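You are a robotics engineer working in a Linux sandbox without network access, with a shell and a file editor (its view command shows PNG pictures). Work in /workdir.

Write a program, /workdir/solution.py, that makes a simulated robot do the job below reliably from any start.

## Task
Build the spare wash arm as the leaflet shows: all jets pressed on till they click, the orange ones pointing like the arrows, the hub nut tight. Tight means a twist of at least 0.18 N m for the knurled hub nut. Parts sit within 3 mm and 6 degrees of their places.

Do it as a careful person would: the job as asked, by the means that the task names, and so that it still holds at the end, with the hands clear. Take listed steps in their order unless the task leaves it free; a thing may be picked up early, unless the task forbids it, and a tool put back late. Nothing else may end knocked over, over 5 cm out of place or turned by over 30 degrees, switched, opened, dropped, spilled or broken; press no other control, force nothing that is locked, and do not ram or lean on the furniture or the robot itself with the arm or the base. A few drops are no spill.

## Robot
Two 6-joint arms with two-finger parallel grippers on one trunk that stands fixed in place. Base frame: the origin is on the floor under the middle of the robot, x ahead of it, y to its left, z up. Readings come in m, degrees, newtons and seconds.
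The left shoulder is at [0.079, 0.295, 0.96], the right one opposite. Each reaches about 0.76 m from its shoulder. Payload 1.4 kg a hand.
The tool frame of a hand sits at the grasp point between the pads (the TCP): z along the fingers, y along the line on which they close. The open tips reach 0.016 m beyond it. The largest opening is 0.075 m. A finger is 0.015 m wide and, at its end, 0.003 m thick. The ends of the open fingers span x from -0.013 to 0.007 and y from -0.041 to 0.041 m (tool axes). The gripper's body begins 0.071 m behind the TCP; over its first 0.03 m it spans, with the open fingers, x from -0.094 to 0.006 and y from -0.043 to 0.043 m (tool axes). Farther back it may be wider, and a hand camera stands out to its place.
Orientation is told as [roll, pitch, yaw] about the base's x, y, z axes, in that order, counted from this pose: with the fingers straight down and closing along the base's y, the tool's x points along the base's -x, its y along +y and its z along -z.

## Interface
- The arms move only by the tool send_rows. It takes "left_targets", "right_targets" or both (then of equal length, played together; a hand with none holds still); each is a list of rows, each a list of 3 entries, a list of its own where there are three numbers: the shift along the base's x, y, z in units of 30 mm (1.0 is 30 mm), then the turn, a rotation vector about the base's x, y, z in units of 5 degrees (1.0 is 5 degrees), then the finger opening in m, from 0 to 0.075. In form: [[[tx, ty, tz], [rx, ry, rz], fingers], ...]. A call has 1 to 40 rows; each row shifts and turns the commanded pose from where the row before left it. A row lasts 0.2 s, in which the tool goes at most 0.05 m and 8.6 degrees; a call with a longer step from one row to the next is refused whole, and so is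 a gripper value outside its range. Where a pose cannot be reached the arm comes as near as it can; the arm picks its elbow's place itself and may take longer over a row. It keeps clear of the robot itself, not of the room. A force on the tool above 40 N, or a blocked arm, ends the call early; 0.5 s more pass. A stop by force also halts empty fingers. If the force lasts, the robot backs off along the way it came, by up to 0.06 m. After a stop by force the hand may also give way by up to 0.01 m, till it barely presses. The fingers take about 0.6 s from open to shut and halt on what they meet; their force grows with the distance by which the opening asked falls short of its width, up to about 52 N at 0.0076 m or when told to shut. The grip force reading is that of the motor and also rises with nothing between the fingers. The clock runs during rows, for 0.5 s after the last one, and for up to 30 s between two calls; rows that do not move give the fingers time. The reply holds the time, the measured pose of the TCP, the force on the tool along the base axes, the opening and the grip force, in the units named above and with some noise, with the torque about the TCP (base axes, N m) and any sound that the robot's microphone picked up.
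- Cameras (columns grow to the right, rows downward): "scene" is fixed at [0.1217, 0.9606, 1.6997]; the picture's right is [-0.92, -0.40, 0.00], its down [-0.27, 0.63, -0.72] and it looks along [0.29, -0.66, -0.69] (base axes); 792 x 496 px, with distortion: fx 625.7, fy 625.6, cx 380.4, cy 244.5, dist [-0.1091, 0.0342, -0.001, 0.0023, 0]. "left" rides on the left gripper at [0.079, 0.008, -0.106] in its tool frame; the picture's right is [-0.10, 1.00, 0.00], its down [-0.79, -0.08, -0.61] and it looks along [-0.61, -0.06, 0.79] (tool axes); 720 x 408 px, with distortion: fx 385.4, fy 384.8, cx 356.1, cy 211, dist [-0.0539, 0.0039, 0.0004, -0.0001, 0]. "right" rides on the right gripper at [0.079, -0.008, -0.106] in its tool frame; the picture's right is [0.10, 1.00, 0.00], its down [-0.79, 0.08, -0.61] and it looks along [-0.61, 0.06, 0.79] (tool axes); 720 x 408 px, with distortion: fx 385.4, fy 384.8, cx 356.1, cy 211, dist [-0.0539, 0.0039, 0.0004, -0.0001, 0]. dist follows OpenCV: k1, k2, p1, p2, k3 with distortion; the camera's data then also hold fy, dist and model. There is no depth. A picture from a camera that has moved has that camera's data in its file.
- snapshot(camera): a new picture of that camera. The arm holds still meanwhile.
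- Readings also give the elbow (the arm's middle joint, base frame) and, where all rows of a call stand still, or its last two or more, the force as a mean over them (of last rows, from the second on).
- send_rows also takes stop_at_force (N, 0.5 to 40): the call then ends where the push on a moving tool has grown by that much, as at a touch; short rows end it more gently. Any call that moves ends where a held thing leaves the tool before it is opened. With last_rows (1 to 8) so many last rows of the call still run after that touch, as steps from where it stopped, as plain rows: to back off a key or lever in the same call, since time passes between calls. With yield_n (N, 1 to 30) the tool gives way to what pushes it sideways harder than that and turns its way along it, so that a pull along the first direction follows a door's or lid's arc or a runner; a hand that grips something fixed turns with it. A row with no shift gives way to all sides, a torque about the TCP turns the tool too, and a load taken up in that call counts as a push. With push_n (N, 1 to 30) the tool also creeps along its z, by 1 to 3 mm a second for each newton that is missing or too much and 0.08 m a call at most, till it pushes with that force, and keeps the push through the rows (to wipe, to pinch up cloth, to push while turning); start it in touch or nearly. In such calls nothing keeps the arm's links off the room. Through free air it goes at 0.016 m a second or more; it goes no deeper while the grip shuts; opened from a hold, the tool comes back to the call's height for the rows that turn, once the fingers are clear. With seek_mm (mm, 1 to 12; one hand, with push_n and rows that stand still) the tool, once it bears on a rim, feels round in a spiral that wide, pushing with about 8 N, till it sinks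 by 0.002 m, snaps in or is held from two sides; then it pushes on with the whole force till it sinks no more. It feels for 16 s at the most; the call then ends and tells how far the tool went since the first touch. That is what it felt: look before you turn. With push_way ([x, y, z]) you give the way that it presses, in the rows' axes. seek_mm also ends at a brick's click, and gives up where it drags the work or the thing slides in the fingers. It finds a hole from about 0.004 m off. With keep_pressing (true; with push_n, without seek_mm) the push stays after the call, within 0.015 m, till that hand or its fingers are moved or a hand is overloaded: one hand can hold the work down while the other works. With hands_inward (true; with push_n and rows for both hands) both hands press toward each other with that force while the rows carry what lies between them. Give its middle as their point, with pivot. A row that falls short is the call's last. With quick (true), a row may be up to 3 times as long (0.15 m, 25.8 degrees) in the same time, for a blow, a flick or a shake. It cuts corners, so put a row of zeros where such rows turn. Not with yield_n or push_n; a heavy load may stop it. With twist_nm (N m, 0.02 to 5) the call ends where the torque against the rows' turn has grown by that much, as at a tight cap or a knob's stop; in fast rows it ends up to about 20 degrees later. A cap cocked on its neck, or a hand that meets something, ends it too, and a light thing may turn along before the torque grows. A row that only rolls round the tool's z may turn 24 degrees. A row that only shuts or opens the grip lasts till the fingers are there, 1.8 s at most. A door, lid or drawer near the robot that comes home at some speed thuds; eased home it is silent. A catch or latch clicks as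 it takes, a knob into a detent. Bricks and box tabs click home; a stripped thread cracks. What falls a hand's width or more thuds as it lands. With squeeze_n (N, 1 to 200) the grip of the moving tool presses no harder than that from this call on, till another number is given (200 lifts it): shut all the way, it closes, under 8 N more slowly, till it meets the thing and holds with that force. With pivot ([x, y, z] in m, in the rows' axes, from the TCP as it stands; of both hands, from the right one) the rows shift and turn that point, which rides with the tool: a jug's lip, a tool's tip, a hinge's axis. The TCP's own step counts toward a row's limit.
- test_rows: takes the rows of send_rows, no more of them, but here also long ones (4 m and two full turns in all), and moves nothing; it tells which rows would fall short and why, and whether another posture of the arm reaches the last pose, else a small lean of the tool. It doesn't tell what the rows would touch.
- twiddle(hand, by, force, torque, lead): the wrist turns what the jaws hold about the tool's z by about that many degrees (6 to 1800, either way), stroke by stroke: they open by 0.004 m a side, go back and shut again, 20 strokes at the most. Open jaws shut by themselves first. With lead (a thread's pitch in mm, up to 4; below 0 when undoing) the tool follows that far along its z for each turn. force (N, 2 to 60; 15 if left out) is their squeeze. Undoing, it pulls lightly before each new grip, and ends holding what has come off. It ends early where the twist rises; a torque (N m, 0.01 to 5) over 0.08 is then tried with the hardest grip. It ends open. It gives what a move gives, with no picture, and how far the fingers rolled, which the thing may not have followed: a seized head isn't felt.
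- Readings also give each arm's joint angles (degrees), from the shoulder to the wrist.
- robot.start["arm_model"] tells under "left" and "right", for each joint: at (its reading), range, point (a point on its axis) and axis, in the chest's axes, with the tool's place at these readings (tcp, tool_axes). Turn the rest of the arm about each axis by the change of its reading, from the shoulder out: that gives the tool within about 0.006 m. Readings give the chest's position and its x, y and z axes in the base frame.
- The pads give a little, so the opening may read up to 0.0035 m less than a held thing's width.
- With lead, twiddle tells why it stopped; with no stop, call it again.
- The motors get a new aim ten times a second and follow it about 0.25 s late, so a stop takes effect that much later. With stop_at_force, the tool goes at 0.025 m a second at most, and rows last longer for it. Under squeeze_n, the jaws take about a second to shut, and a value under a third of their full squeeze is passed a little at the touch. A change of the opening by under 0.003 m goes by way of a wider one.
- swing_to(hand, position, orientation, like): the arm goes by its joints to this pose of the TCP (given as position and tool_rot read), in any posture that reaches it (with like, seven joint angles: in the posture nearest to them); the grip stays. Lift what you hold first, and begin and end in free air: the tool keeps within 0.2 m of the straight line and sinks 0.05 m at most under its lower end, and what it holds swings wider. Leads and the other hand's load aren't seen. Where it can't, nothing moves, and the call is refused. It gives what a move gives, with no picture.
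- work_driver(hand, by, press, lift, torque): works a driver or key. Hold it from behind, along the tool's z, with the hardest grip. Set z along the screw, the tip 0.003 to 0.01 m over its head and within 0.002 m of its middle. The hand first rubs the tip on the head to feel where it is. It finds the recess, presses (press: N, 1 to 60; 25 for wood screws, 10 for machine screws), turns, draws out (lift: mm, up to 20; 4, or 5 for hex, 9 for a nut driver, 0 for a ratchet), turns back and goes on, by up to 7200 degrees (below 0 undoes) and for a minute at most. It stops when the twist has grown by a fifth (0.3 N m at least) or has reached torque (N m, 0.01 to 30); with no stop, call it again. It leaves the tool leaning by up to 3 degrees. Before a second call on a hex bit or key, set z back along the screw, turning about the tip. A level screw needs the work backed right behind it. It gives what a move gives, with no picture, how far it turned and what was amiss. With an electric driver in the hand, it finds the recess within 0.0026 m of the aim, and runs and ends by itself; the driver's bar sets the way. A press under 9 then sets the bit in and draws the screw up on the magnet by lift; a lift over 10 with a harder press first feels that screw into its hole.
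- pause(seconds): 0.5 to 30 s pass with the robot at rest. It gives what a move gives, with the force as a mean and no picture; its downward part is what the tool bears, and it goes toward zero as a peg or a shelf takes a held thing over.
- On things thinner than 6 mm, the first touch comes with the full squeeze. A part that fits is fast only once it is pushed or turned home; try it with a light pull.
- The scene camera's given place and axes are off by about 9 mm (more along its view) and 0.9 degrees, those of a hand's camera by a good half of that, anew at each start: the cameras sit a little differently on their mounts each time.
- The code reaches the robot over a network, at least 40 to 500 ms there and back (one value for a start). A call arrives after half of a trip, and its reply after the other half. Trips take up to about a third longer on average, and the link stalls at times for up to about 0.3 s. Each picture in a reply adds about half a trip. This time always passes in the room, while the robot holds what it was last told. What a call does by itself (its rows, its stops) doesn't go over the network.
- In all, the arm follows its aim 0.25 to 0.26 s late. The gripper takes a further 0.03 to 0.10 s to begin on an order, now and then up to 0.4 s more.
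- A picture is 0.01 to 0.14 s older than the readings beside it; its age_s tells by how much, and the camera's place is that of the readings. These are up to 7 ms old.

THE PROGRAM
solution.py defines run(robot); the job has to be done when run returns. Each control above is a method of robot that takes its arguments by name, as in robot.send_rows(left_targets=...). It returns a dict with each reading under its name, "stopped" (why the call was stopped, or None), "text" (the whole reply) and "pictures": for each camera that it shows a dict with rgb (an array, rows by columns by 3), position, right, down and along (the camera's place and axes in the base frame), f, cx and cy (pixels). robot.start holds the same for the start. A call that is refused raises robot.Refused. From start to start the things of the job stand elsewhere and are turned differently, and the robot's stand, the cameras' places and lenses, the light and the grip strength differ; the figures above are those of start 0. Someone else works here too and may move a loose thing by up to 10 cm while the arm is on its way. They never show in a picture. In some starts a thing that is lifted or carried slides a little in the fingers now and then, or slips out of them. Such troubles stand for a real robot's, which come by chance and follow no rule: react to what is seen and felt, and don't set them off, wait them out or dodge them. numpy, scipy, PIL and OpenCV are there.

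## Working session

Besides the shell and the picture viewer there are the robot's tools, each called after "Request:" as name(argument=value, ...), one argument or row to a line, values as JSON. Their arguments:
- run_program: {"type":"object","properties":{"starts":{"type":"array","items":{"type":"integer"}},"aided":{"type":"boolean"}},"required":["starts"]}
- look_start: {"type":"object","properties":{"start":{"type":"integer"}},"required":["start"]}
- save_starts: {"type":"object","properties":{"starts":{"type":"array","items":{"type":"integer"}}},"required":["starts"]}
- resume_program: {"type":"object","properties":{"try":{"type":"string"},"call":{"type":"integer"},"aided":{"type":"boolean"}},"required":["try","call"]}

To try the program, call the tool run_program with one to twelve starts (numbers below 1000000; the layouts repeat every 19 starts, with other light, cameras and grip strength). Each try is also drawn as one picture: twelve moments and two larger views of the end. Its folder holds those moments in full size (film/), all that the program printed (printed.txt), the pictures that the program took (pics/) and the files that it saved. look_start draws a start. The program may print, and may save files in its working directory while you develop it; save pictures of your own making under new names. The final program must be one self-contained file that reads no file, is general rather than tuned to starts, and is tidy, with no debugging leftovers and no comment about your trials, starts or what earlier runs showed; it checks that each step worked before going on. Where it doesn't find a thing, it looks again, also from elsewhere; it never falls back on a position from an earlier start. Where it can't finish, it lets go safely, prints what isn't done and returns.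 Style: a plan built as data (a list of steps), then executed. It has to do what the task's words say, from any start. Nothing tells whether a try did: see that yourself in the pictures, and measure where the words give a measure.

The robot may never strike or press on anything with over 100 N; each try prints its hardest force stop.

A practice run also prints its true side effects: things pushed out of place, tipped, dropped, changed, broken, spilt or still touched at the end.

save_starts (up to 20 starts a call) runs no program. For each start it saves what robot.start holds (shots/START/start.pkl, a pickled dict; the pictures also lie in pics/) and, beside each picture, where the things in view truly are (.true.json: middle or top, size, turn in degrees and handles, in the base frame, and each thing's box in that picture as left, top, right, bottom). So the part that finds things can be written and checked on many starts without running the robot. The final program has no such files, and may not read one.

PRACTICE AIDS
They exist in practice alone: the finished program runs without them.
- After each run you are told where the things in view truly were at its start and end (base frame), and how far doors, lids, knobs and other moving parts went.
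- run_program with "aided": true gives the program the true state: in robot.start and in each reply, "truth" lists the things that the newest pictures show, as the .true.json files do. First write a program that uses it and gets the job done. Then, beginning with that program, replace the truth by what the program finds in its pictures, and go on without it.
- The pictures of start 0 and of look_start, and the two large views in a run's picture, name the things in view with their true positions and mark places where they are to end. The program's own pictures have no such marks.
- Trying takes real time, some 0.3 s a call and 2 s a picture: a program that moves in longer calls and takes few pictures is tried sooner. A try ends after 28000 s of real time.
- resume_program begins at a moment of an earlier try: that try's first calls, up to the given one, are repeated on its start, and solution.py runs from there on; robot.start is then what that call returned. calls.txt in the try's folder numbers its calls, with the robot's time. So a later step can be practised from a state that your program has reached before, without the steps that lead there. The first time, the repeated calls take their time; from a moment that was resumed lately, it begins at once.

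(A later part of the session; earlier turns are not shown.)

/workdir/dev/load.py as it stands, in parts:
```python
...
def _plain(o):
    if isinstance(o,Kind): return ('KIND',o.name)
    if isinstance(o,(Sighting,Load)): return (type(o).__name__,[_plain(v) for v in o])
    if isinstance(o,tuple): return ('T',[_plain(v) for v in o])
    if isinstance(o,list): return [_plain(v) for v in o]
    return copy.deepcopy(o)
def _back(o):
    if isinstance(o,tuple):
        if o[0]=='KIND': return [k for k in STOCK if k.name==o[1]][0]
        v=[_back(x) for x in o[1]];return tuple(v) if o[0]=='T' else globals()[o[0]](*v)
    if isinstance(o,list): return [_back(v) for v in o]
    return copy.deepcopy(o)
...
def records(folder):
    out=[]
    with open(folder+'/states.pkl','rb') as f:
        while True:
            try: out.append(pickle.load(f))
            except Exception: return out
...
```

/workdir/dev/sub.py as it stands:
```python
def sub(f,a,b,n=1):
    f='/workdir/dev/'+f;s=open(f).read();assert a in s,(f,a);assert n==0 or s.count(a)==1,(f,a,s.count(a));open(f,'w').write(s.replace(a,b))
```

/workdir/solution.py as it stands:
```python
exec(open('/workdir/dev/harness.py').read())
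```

Request:
run_program(
  starts=[4,20,27,33,34,19,21,26,29,32,54,36],
  aided=true,
)

```text
start 4: the program crashed; ended at 0 s after 0 calls; force stops 0; side effects: none; picture: runs/019_start4/film.png
truly, at the start (base frame, m): drive jet middle [0.324, 0.096, 0.756], turned 21.0 degrees; slip ring middle [0.36, 0.306, 0.752], turned -46.0 degrees; bearing collar middle [0.4, 0.07, 0.754], turned -90.0 degrees; hub seal middle [0.441, -0.056, 0.752], turned -165.0 degrees; round jet middle [0.391, -0.027, 0.756], turned -137.0 degrees; round jet middle [0.526, 0.312, 0.756], turned -80.0 degrees; round jet middle [0.328, 0.029, 0.756], turned -178.0 degrees; round jet middle [0.327, -0.074, 0.756], turned -27.0 degrees; drive jet middle [0.443, 0.165, 0.756], turned 58.0 degrees; knurled hub nut middle [0.308, -0.023, 0.756], turned 101.0 degrees; green work board middle [0.48, 0.05, 0.744], turned -90.0 degrees; spare wash arm middle [0.515, 0.05, 0.778], turned -90.0 degrees
truly, at the end (base frame, m): drive jet middle [0.324, 0.096, 0.756], turned 21.0 degrees; slip ring middle [0.36, 0.306, 0.752], turned -46.0 degrees; bearing collar middle [0.4, 0.07, 0.754], turned -90.0 degrees; hub seal middle [0.441, -0.056, 0.752], turned -165.0 degrees; round jet middle [0.391, -0.027, 0.756], turned -137.0 degrees; round jet middle [0.526, 0.312, 0.756], turned -80.0 degrees; round jet middle [0.328, 0.029, 0.756], turned -178.0 degrees; round jet middle [0.327, -0.074, 0.756], turned -27.0 degrees; drive jet middle [0.443, 0.165, 0.756], turned 58.0 degrees; knurled hub nut middle [0.308, -0.023, 0.756], turned 101.0 degrees; green work board middle [0.48, 0.05, 0.744], turned -90.0 degrees; spare wash arm middle [0.515, 0.05, 0.778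], turned -90.0 degrees
Traceback (most recent call last):
  File "<string>", line 77, in run
  File "<string>", line 27, in g
  File "<string>", line 67, in <lambda>
  File "<string>", line 40, in keep
_pickle.PicklingError: Can't pickle <class '<run_path>.Kind'>: import of module '<run_path>' failed

start 20: the program crashed; ended at 0 s after 0 calls; force stops 0; side effects: none; picture: runs/019_start20/film.png
truly, at the start (base frame, m): drive jet middle [0.386, 0.209, 0.756], turned -176.0 degrees; slip ring middle [0.369, 0.07, 0.752], turned 112.0 degrees; bearing collar middle [0.491, 0.108, 0.754], turned -83.0 degrees; hub seal middle [0.449, -0.325, 0.752], turned 162.0 degrees; round jet middle [0.534, 0.242, 0.749], turned -177.0 degrees; round jet middle [0.505, -0.097, 0.756], turned -102.0 degrees; round jet middle [0.564, -0.328, 0.756], turned 115.0 degrees; round jet middle [0.473, -0.162, 0.756], turned 88.0 degrees; drive jet middle [0.536, -0.385, 0.748], turned -149.0 degrees; knurled hub nut middle [0.36, -0.321, 0.756], turned 44.0 degrees; green work board middle [0.53, -0.05, 0.744], turned -90.0 degrees; spare wash arm middle [0.565, -0.05, 0.778], turned -90.0 degrees
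truly, at the end (base frame, m): drive jet middle [0.386, 0.209, 0.756], turned -176.0 degrees; slip ring middle [0.369, 0.07, 0.752], turned 112.0 degrees; bearing collar middle [0.491, 0.108, 0.754], turned -83.0 degrees; hub seal middle [0.449, -0.325, 0.752], turned 162.0 degrees; round jet middle [0.534, 0.242, 0.749], turned -177.0 degrees; round jet middle [0.505, -0.097, 0.756], turned -102.0 degrees; round jet middle [0.564, -0.328, 0.756], turned 115.0 degrees; round jet middle [0.473, -0.162, 0.756], turned 88.0 degrees; drive jet middle [0.536, -0.385, 0.748], turned -149.0 degrees; knurled hub nut middle [0.36, -0.321, 0.756], turned 44.0 degrees; green work board middle [0.53, -0.05, 0.744], turned -90.0 degrees; spare wash arm middle [0.565, -0.05, 0.778], turned -90.0 degrees
Traceback (most recent call last):
  File "<string>", line 77, in run
  File "<string>", line 27, in g
  File "<string>", line 67, in <lambda>
  File "<string>", line 40, in keep
_pickle.PicklingError: Can't pickle <class '<run_path>.Kind'>: import of module '<run_path>' failed

start 27: the program crashed; ended at 0 s after 0 calls; force stops 0; side effects: none; picture: runs/019_start27/film.png
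truly, at the start (base frame, m): drive jet middle [0.544, 0.165, 0.756], turned -71.0 degrees; slip ring middle [0.556, 0.425, 0.744], turned -105.0 degrees; bearing collar middle [0.521, -0.223, 0.746], turned -72.0 degrees; hub seal middle [0.441, 0.017, 0.752], turned -161.0 degrees; round jet middle [0.544, 0.21, 0.756], turned -97.0 degrees; round jet middle [0.391, 0.25, 0.749], turned -87.0 degrees; round jet middle [0.522, 0.008, 0.756], turned -103.0 degrees; round jet middle [0.468, -0.085, 0.756], turned 116.0 degrees; drive jet middle [0.508, -0.084, 0.756], turned 8.0 degrees; knurled hub nut middle [0.468, 0.122, 0.756], turned -130.0 degrees; green work board middle [0.58, 0.1, 0.744], turned -90.0 degrees; spare wash arm middle [0.615, 0.1, 0.778], turned -90.0 degrees
truly, at the end (base frame, m): drive jet middle [0.544, 0.165, 0.756], turned -71.0 degrees; slip ring middle [0.556, 0.425, 0.744], turned -105.0 degrees; bearing collar middle [0.521, -0.223, 0.746], turned -72.0 degrees; hub seal middle [0.441, 0.017, 0.752], turned -161.0 degrees; round jet middle [0.544, 0.21, 0.756], turned -97.0 degrees; round jet middle [0.391, 0.25, 0.749], turned -87.0 degrees; round jet middle [0.522, 0.008, 0.756], turned -103.0 degrees; round jet middle [0.468, -0.085, 0.756], turned 116.0 degrees; drive jet middle [0.508, -0.084, 0.756], turned 8.0 degrees; knurled hub nut middle [0.468, 0.122, 0.756], turned -130.0 degrees; green work board middle [0.58, 0.1, 0.744], turned -90.0 degrees; spare wash arm middle [0.615, 0.1, 0.778], turned -90.0 degrees
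Traceback (most recent call last):
  File "<string>", line 77, in run
  File "<string>", line 27, in g
  File "<string>", line 67, in <lambda>
  File "<string>", line 40, in keep
_pickle.PicklingError: Can't pickle <class '<run_path>.Kind'>: import of module '<run_path>' failed

start 33: the program crashed; ended at 0 s after 0 calls; force stops 0; side effects: none; picture: runs/019_start33/film.png
truly, at the start (base frame, m): drive jet middle [0.437, 0.244, 0.756], turned 56.0 degrees; slip ring middle [0.526, 0.185, 0.752], turned -14.0 degrees; bearing collar middle [0.509, 0.385, 0.746], turned 1.0 degrees; hub seal middle [0.421, 0.02, 0.752], turned 71.0 degrees; round jet middle [0.439, 0.167, 0.756], turned 1.0 degrees; round jet middle [0.416, 0.349, 0.749], turned -1.0 degrees; round jet middle [0.635, -0.2, 0.756], turned -161.0 degrees; round jet middle [0.591, -0.209, 0.756], turned -147.0 degrees; drive jet middle [0.51, -0.163, 0.756], turned 81.0 degrees; knurled hub nut middle [0.556, -0.287, 0.748], turned -78.0 degrees
truly, at the end (base frame, m): drive jet middle [0.437, 0.244, 0.756], turned 56.0 degrees; slip ring middle [0.526, 0.185, 0.752], turned -14.0 degrees; bearing collar middle [0.509, 0.385, 0.746], turned 1.0 degrees; hub seal middle [0.421, 0.02, 0.752], turned 71.0 degrees; round jet middle [0.439, 0.167, 0.756], turned 1.0 degrees; round jet middle [0.416, 0.349, 0.749], turned -1.0 degrees; round jet middle [0.635, -0.2, 0.756], turned -161.0 degrees; round jet middle [0.591, -0.209, 0.756], turned -147.0 degrees; drive jet middle [0.51, -0.163, 0.756], turned 81.0 degrees; knurled hub nut middle [0.556, -0.287, 0.748], turned -78.0 degrees
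Traceback (most recent call last):
  File "<string>", line 77, in run
  File "<string>", line 27, in g
  File "<string>", line 67, in <lambda>
  File "<string>", line 40, in keep
_pickle.PicklingError: Can't pickle <class '<run_path>.Kind'>: import of module '<run_path>' failed

start 34: the program crashed; ended at 0 s after 0 calls; force stops 0; side effects: none; picture: runs/019_start34/film.png
truly, at the start (base frame, m): drive jet middle [0.5, 0.241, 0.756], turned 151.0 degrees; slip ring middle [0.334, 0.037, 0.752], turned -163.0 degrees; bearing collar middle [0.421, -0.102, 0.754], turned -49.0 degrees; hub seal middle [0.34, -0.052, 0.752], turned -113.0 degrees; round jet middle [0.434, -0.015, 0.756], turned 166.0 degrees; round jet middle [0.302, 0.265, 0.756], turned 33.0 degrees; round jet middle [0.388, -0.262, 0.756], turned 119.0 degrees; round jet middle [0.433, -0.303, 0.749], turned 178.0 degrees; drive jet middle [0.48, -0.358, 0.748], turned 167.0 degrees; knurled hub nut middle [0.319, -0.124, 0.756], turned 104.0 degrees; green work board middle [0.48, 0.0, 0.744], turned -90.0 degrees; spare wash arm middle [0.515, 0.0, 0.778], turned -90.0 degrees
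truly, at the end (base frame, m): drive jet middle [0.5, 0.241, 0.756], turned 151.0 degrees; slip ring middle [0.334, 0.037, 0.752], turned -163.0 degrees; bearing collar middle [0.421, -0.102, 0.754], turned -49.0 degrees; hub seal middle [0.34, -0.052, 0.752], turned -113.0 degrees; round jet middle [0.434, -0.015, 0.756], turned 166.0 degrees; round jet middle [0.302, 0.265, 0.756], turned 33.0 degrees; round jet middle [0.388, -0.262, 0.756], turned 119.0 degrees; round jet middle [0.433, -0.303, 0.749], turned 178.0 degrees; drive jet middle [0.48, -0.358, 0.748], turned 167.0 degrees; knurled hub nut middle [0.319, -0.124, 0.756], turned 104.0 degrees; green work board middle [0.48, 0.0, 0.744], turned -90.0 degrees; spare wash arm middle [0.515, 0.0, 0.778], turned -90.0 degrees
Traceback (most recent call last):
  File "<string>", line 77, in run
  File "<string>", line 27, in g
  File "<string>", line 67, in <lambda>
  File "<string>", line 40, in keep
_pickle.PicklingError: Can't pickle <class '<run_path>.Kind'>: import of module '<run_path>' failed

start 19: the program crashed; ended at 0 s after 0 calls; force stops 0; side effects: none; picture: runs/019_start19/film.png
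truly, at the start (base frame, m): drive jet middle [0.38, 0.006, 0.756], turned -131.0 degrees; slip ring middle [0.548, 0.338, 0.75], turned 109.0 degrees; bearing collar middle [0.537, 0.422, 0.746], turned 105.0 degrees; hub seal middle [0.46, 0.04, 0.752], turned -99.0 degrees; round jet middle [0.494, 0.22, 0.756], turned 46.0 degrees; round jet middle [0.382, 0.287, 0.756], turned 94.0 degrees; round jet middle [0.498, -0.049, 0.756], turned 63.0 degrees; round jet middle [0.362, -0.101, 0.756], turned 6.0 degrees; drive jet middle [0.344, 0.061, 0.754], turned 113.0 degrees; knurled hub nut middle [0.37, 0.134, 0.756], turned -5.0 degrees; green work board middle [0.53, 0.05, 0.744], turned -90.0 degrees; spare wash arm middle [0.565, 0.05, 0.778], turned -90.0 degrees
truly, at the end (base frame, m): drive jet middle [0.38, 0.006, 0.756], turned -131.0 degrees; slip ring middle [0.548, 0.338, 0.75], turned 109.0 degrees; bearing collar middle [0.537, 0.422, 0.746], turned 105.0 degrees; hub seal middle [0.46, 0.04, 0.752], turned -99.0 degrees; round jet middle [0.494, 0.22, 0.756], turned 46.0 degrees; round jet middle [0.382, 0.287, 0.756], turned 94.0 degrees; round jet middle [0.498, -0.049, 0.756], turned 63.0 degrees; round jet middle [0.362, -0.101, 0.756], turned 6.0 degrees; drive jet middle [0.344, 0.061, 0.754], turned 113.0 degrees; knurled hub nut middle [0.37, 0.134, 0.756], turned -5.0 degrees; green work board middle [0.53, 0.05, 0.744], turned -90.0 degrees; spare wash arm middle [0.565, 0.05, 0.778], turned -90.0 degrees
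Traceback (most recent call last):
  File "<string>", line 77, in run
  File "<string>", line 27, in g
  File "<string>", line 67, in <lambda>
  File "<string>", line 40, in keep
_pickle.PicklingError: Can't pickle <class '<run_path>.Kind'>: import of module '<run_path>' failed

start 21: the program crashed; ended at 0 s after 0 calls; force stops 0; side effects: none; picture: runs/019_start21/film.png
truly, at the start (base frame, m): drive jet middle [0.413, 0.227, 0.756], turned 71.0 degrees; slip ring middle [0.467, 0.116, 0.752], turned 89.0 degrees; bearing collar middle [0.527, 0.288, 0.752], turned -36.0 degrees; hub seal middle [0.444, 0.042, 0.752], turned -93.0 degrees; round jet middle [0.461, 0.266, 0.756], turned -100.0 degrees; round jet middle [0.388, 0.031, 0.751], turned -50.0 degrees; round jet middle [0.416, -0.331, 0.748], turned -54.0 degrees; round jet middle [0.423, -0.231, 0.756], turned -164.0 degrees; drive jet middle [0.515, -0.122, 0.756], turned 122.0 degrees; knurled hub nut middle [0.526, 0.061, 0.756], turned 1.0 degrees; green work board middle [0.58, 0.0, 0.744], turned -90.0 degrees; spare wash arm middle [0.615, 0.0, 0.778], turned -90.0 degrees
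truly, at the end (base frame, m): drive jet middle [0.413, 0.227, 0.756], turned 71.0 degrees; slip ring middle [0.467, 0.116, 0.752], turned 89.0 degrees; bearing collar middle [0.527, 0.288, 0.752], turned -36.0 degrees; hub seal middle [0.444, 0.042, 0.752], turned -93.0 degrees; round jet middle [0.461, 0.266, 0.756], turned -100.0 degrees; round jet middle [0.388, 0.031, 0.751], turned -50.0 degrees; round jet middle [0.416, -0.331, 0.748], turned -54.0 degrees; round jet middle [0.423, -0.231, 0.756], turned -164.0 degrees; drive jet middle [0.515, -0.122, 0.756], turned 122.0 degrees; knurled hub nut middle [0.526, 0.061, 0.756], turned 1.0 degrees; green work board middle [0.58, 0.0, 0.744], turned -90.0 degrees; spare wash arm middle [0.615, 0.0, 0.778], turned -90.0 degrees
Traceback (most recent call last):
  File "<string>", line 77, in run
  File "<string>", line 27, in g
  File "<string>", line 67, in <lambda>
  File "<string>", line 40, in keep
_pickle.PicklingError: Can't pickle <class '<run_path>.Kind'>: import of module '<run_path>' failed

start 26: the program crashed; ended at 0 s after 0 calls; force stops 0; side effects: none; picture: runs/019_start26/film.png
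truly, at the start (base frame, m): drive jet middle [0.534, -0.03, 0.756], turned -98.0 degrees; slip ring middle [0.413, 0.001, 0.752], turned 116.0 degrees; bearing collar middle [0.419, -0.123, 0.754], turned -74.0 degrees; hub seal middle [0.397, -0.28, 0.751], turned -79.0 degrees; round jet middle [0.499, 0.149, 0.756], turned 95.0 degrees; round jet middle [0.547, 0.23, 0.748], turned -131.0 degrees; round jet middle [0.493, -0.459, 0.748], turned -18.0 degrees; round jet middle [0.504, -0.132, 0.756], turned -148.0 degrees; drive jet middle [0.453, -0.361, 0.756], turned -47.0 degrees; knurled hub nut middle [0.538, -0.205, 0.756], turned -164.0 degrees; green work board middle [0.58, -0.1, 0.744], turned -90.0 degrees; spare wash arm middle [0.615, -0.1, 0.778], turned -90.0 degrees
truly, at the end (base frame, m): drive jet middle [0.534, -0.03, 0.756], turned -98.0 degrees; slip ring middle [0.413, 0.001, 0.752], turned 116.0 degrees; bearing collar middle [0.419, -0.123, 0.754], turned -74.0 degrees; hub seal middle [0.397, -0.28, 0.751], turned -79.0 degrees; round jet middle [0.499, 0.149, 0.756], turned 95.0 degrees; round jet middle [0.547, 0.23, 0.748], turned -131.0 degrees; round jet middle [0.493, -0.459, 0.748], turned -18.0 degrees; round jet middle [0.504, -0.132, 0.756], turned -148.0 degrees; drive jet middle [0.453, -0.361, 0.756], turned -47.0 degrees; knurled hub nut middle [0.538, -0.205, 0.756], turned -164.0 degrees; green work board middle [0.58, -0.1, 0.744], turned -90.0 degrees; spare wash arm middle [0.615, -0.1, 0.778], turned -90.0 degrees
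Traceback (most recent call last):
  File "<string>", line 77, in run
  File "<string>", line 27, in g
  File "<string>", line 67, in <lambda>
  File "<string>", line 40, in keep
_pickle.PicklingError: Can't pickle <class '<run_path>.Kind'>: import of module '<run_path>' failed

start 29: the program crashed; ended at 0 s after 0 calls; force stops 0; side effects: none; picture: runs/019_start29/film.png
truly, at the start (base frame, m): drive jet middle [0.336, 0.095, 0.748], turned -23.0 degrees; slip ring middle [0.361, 0.17, 0.752], turned 141.0 degrees; bearing collar middle [0.372, 0.288, 0.754], turned 164.0 degrees; hub seal middle [0.399, 0.034, 0.752], turned 31.0 degrees; round jet middle [0.513, 0.293, 0.756], turned -70.0 degrees; round jet middle [0.564, 0.388, 0.748], turned -155.0 degrees; round jet middle [0.506, -0.053, 0.756], turned -179.0 degrees; round jet middle [0.398, -0.115, 0.756], turned -89.0 degrees; drive jet middle [0.385, -0.181, 0.756], turned -131.0 degrees; knurled hub nut middle [0.382, -0.237, 0.754], turned -1.0 degrees; green work board middle [0.53, 0.05, 0.744], turned -90.0 degrees; spare wash arm middle [0.565, 0.05, 0.778], turned -90.0 degrees
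truly, at the end (base frame, m): drive jet middle [0.336, 0.095, 0.748], turned -23.0 degrees; slip ring middle [0.361, 0.17, 0.752], turned 141.0 degrees; bearing collar middle [0.372, 0.288, 0.754], turned 164.0 degrees; hub seal middle [0.399, 0.034, 0.752], turned 31.0 degrees; round jet middle [0.513, 0.293, 0.756], turned -70.0 degrees; round jet middle [0.564, 0.388, 0.748], turned -155.0 degrees; round jet middle [0.506, -0.053, 0.756], turned -179.0 degrees; round jet middle [0.398, -0.115, 0.756], turned -89.0 degrees; drive jet middle [0.385, -0.181, 0.756], turned -131.0 degrees; knurled hub nut middle [0.382, -0.237, 0.754], turned -1.0 degrees; green work board middle [0.53, 0.05, 0.744], turned -90.0 degrees; spare wash arm middle [0.565, 0.05, 0.778], turned -90.0 degrees
Traceback (most recent call last):
  File "<string>", line 77, in run
  File "<string>", line 27, in g
  File "<string>", line 67, in <lambda>
  File "<string>", line 40, in keep
_pickle.PicklingError: Can't pickle <class '<run_path>.Kind'>: import of module '<run_path>' failed

start 32: the program crashed; ended at 0 s after 0 calls; force stops 0; side effects: none; picture: runs/019_start32/film.png
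truly, at the start (base frame, m): drive jet middle [0.505, 0.28, 0.756], turned -65.0 degrees; slip ring middle [0.331, 0.123, 0.752], turned -5.0 degrees; bearing collar middle [0.411, 0.135, 0.754], turned -9.0 degrees; hub seal middle [0.305, -0.027, 0.752], turned 81.0 degrees; round jet middle [0.381, 0.37, 0.748], turned 65.0 degrees; round jet middle [0.324, 0.071, 0.756], turned -19.0 degrees; round jet middle [0.528, -0.242, 0.748], turned -59.0 degrees; round jet middle [0.431, -0.05, 0.756], turned 112.0 degrees; drive jet middle [0.388, 0.015, 0.756], turned 137.0 degrees; knurled hub nut middle [0.307, -0.229, 0.754], turned -14.0 degrees; green work board middle [0.48, 0.05, 0.744], turned -90.0 degrees; spare wash arm middle [0.515, 0.05, 0.778], turned -90.0 degrees
truly, at the end (base frame, m): drive jet middle [0.505, 0.28, 0.756], turned -65.0 degrees; slip ring middle [0.331, 0.123, 0.752], turned -5.0 degrees; bearing collar middle [0.411, 0.135, 0.754], turned -9.0 degrees; hub seal middle [0.305, -0.027, 0.752], turned 81.0 degrees; round jet middle [0.381, 0.37, 0.748], turned 65.0 degrees; round jet middle [0.324, 0.071, 0.756], turned -19.0 degrees; round jet middle [0.528, -0.242, 0.748], turned -59.0 degrees; round jet middle [0.431, -0.05, 0.756], turned 112.0 degrees; drive jet middle [0.388, 0.015, 0.756], turned 137.0 degrees; knurled hub nut middle [0.307, -0.229, 0.754], turned -14.0 degrees; green work board middle [0.48, 0.05, 0.744], turned -90.0 degrees; spare wash arm middle [0.515, 0.05, 0.778], turned -90.0 degrees
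Traceback (most recent call last):
  File "<string>", line 77, in run
  File "<string>", line 27, in g
  File "<string>", line 67, in <lambda>
  File "<string>", line 40, in keep
_pickle.PicklingError: Can't pickle <class '<run_path>.Kind'>: import of module '<run_path>' failed

start 54: the program crashed; ended at 0 s after 0 calls; force stops 0; side effects: none; picture: runs/019_start54/film.png
truly, at the start (base frame, m): drive jet middle [0.636, 0.241, 0.756], turned -133.0 degrees; slip ring middle [0.541, 0.352, 0.744], turned 159.0 degrees; bearing collar middle [0.473, 0.069, 0.754], turned -9.0 degrees; hub seal middle [0.511, 0.184, 0.752], turned 127.0 degrees; round jet middle [0.476, 0.132, 0.756], turned 84.0 degrees; round jet middle [0.589, 0.298, 0.748], turned -60.0 degrees; round jet middle [0.555, 0.057, 0.756], turned -148.0 degrees; round jet middle [0.457, 0.005, 0.756], turned -52.0 degrees; drive jet middle [0.466, -0.194, 0.756], turned 86.0 degrees; knurled hub nut middle [0.589, -0.286, 0.754], turned 165.0 degrees; green work board middle [0.63, 0.0, 0.744], turned -90.0 degrees
truly, at the end (base frame, m): drive jet middle [0.636, 0.241, 0.756], turned -133.0 degrees; slip ring middle [0.541, 0.352, 0.744], turned 159.0 degrees; bearing collar middle [0.473, 0.069, 0.754], turned -9.0 degrees; hub seal middle [0.511, 0.184, 0.752], turned 127.0 degrees; round jet middle [0.476, 0.132, 0.756], turned 84.0 degrees; round jet middle [0.589, 0.298, 0.748], turned -60.0 degrees; round jet middle [0.555, 0.057, 0.756], turned -148.0 degrees; round jet middle [0.457, 0.005, 0.756], turned -52.0 degrees; drive jet middle [0.466, -0.194, 0.756], turned 86.0 degrees; knurled hub nut middle [0.589, -0.286, 0.754], turned 165.0 degrees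; green work board middle [0.63, 0.0, 0.744], turned -90.0 degrees
Traceback (most recent call last):
  File "<string>", line 77, in run
  File "<string>", line 27, in g
  File "<string>", line 67, in <lambda>
  File "<string>", line 40, in keep
_pickle.PicklingError: Can't pickle <class '<run_path>.Kind'>: import of module '<run_path>' failed

start 36: the program crashed; ended at 0 s after 0 calls; force stops 0; side effects: none; picture: runs/019_start36/film.png
truly, at the start (base frame, m): drive jet middle [0.408, 0.35, 0.756], turned -178.0 degrees; slip ring middle [0.551, 0.427, 0.744], turned 114.0 degrees; bearing collar middle [0.408, 0.065, 0.754], turned -16.0 degrees; hub seal middle [0.447, 0.179, 0.752], turned 155.0 degrees; round jet middle [0.451, 0.349, 0.756], turned 110.0 degrees; round jet middle [0.553, -0.007, 0.756], turned -172.0 degrees; round jet middle [0.413, 0.125, 0.756], turned 133.0 degrees; round jet middle [0.446, -0.172, 0.756], turned -40.0 degrees; drive jet middle [0.57, -0.139, 0.756], turned -163.0 degrees; knurled hub nut middle [0.489, -0.057, 0.756], turned 31.0 degrees; green work board middle [0.58, 0.1, 0.744], turned -90.0 degrees; spare wash arm middle [0.615, 0.1, 0.778], turned -90.0 degrees
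truly, at the end (base frame, m): drive jet middle [0.408, 0.35, 0.756], turned -178.0 degrees; slip ring middle [0.551, 0.427, 0.744], turned 114.0 degrees; bearing collar middle [0.408, 0.065, 0.754], turned -16.0 degrees; hub seal middle [0.447, 0.179, 0.752], turned 155.0 degrees; round jet middle [0.451, 0.349, 0.756], turned 110.0 degrees; round jet middle [0.553, -0.007, 0.756], turned -172.0 degrees; round jet middle [0.413, 0.125, 0.756], turned 133.0 degrees; round jet middle [0.446, -0.172, 0.756], turned -40.0 degrees; drive jet middle [0.57, -0.139, 0.756], turned -163.0 degrees; knurled hub nut middle [0.489, -0.057, 0.756], turned 31.0 degrees; green work board middle [0.58, 0.1, 0.744], turned -90.0 degrees; spare wash arm middle [0.615, 0.1, 0.778], turned -90.0 degrees
Traceback (most recent call last):
  File "<string>", line 77, in run
  File "<string>", line 27, in g
  File "<string>", line 67, in <lambda>
  File "<string>", line 40, in keep
_pickle.PicklingError: Can't pickle <class '<run_path>.Kind'>: import of module '<run_path>' failed
```

```bash
cd /workdir/dev; python - <<'E'
from sub import sub
sub('load.py',"    if isinstance(o,list): return [_plain(v) for v in o]\n","    if isinstance(o,list): return [_plain(v) for v in o]\n    if isinstance(o,dict) and NUT in o: return ('KINDS',list(o.values()))\n")
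sub('load.py',"        if o[0]=='KIND':","        if o[0]=='KINDS': return dict(zip(STOCK,o[1]))\n        if o[0]=='KIND':")
E
cat > smoke.py <<'E'
# replays a recorded run's pictures against a kinematic stand-in, to catch crashes before a real try
import runpy,os,sys,pickle,glob,json,cv2,numpy as np
os.makedirs('/tmp/smoke',exist_ok=True);os.chdir('/tmp/smoke')
exec(open('/workdir/dev/load.py').read())
d='/workdir/runs/018_start4';start=records(d)[0]['start']
class R:
    Refused=type('Refused',(Exception,),{});n=0
    def __init__(s): s.start=start
    def send_rows(s,**k):
        s.n+=1
        if s.n>6: print('smoke ok');os._exit(0)
        return dict(start,stopped=None,text='')
    def snapshot(s,camera): return dict(start,text='')
runpy.run_path('/workdir/solution.py')['run'](R())
E
python smoke.py; rm -rf ../runs/019_*
```

```text
(no output)
```

```bash
cd /workdir/dev; sed -i "s/print('smoke ok')/print('smoke ok',flush=True)/" smoke.py; python smoke.py; tail -3 /tmp/smoke/log.txt
```

```text
smoke ok
    look_at left [486.38 142.68 739.86]
    look_at left [486.45 342.94 739.56]
    look_at left [346.45 383.24 739.39]
```

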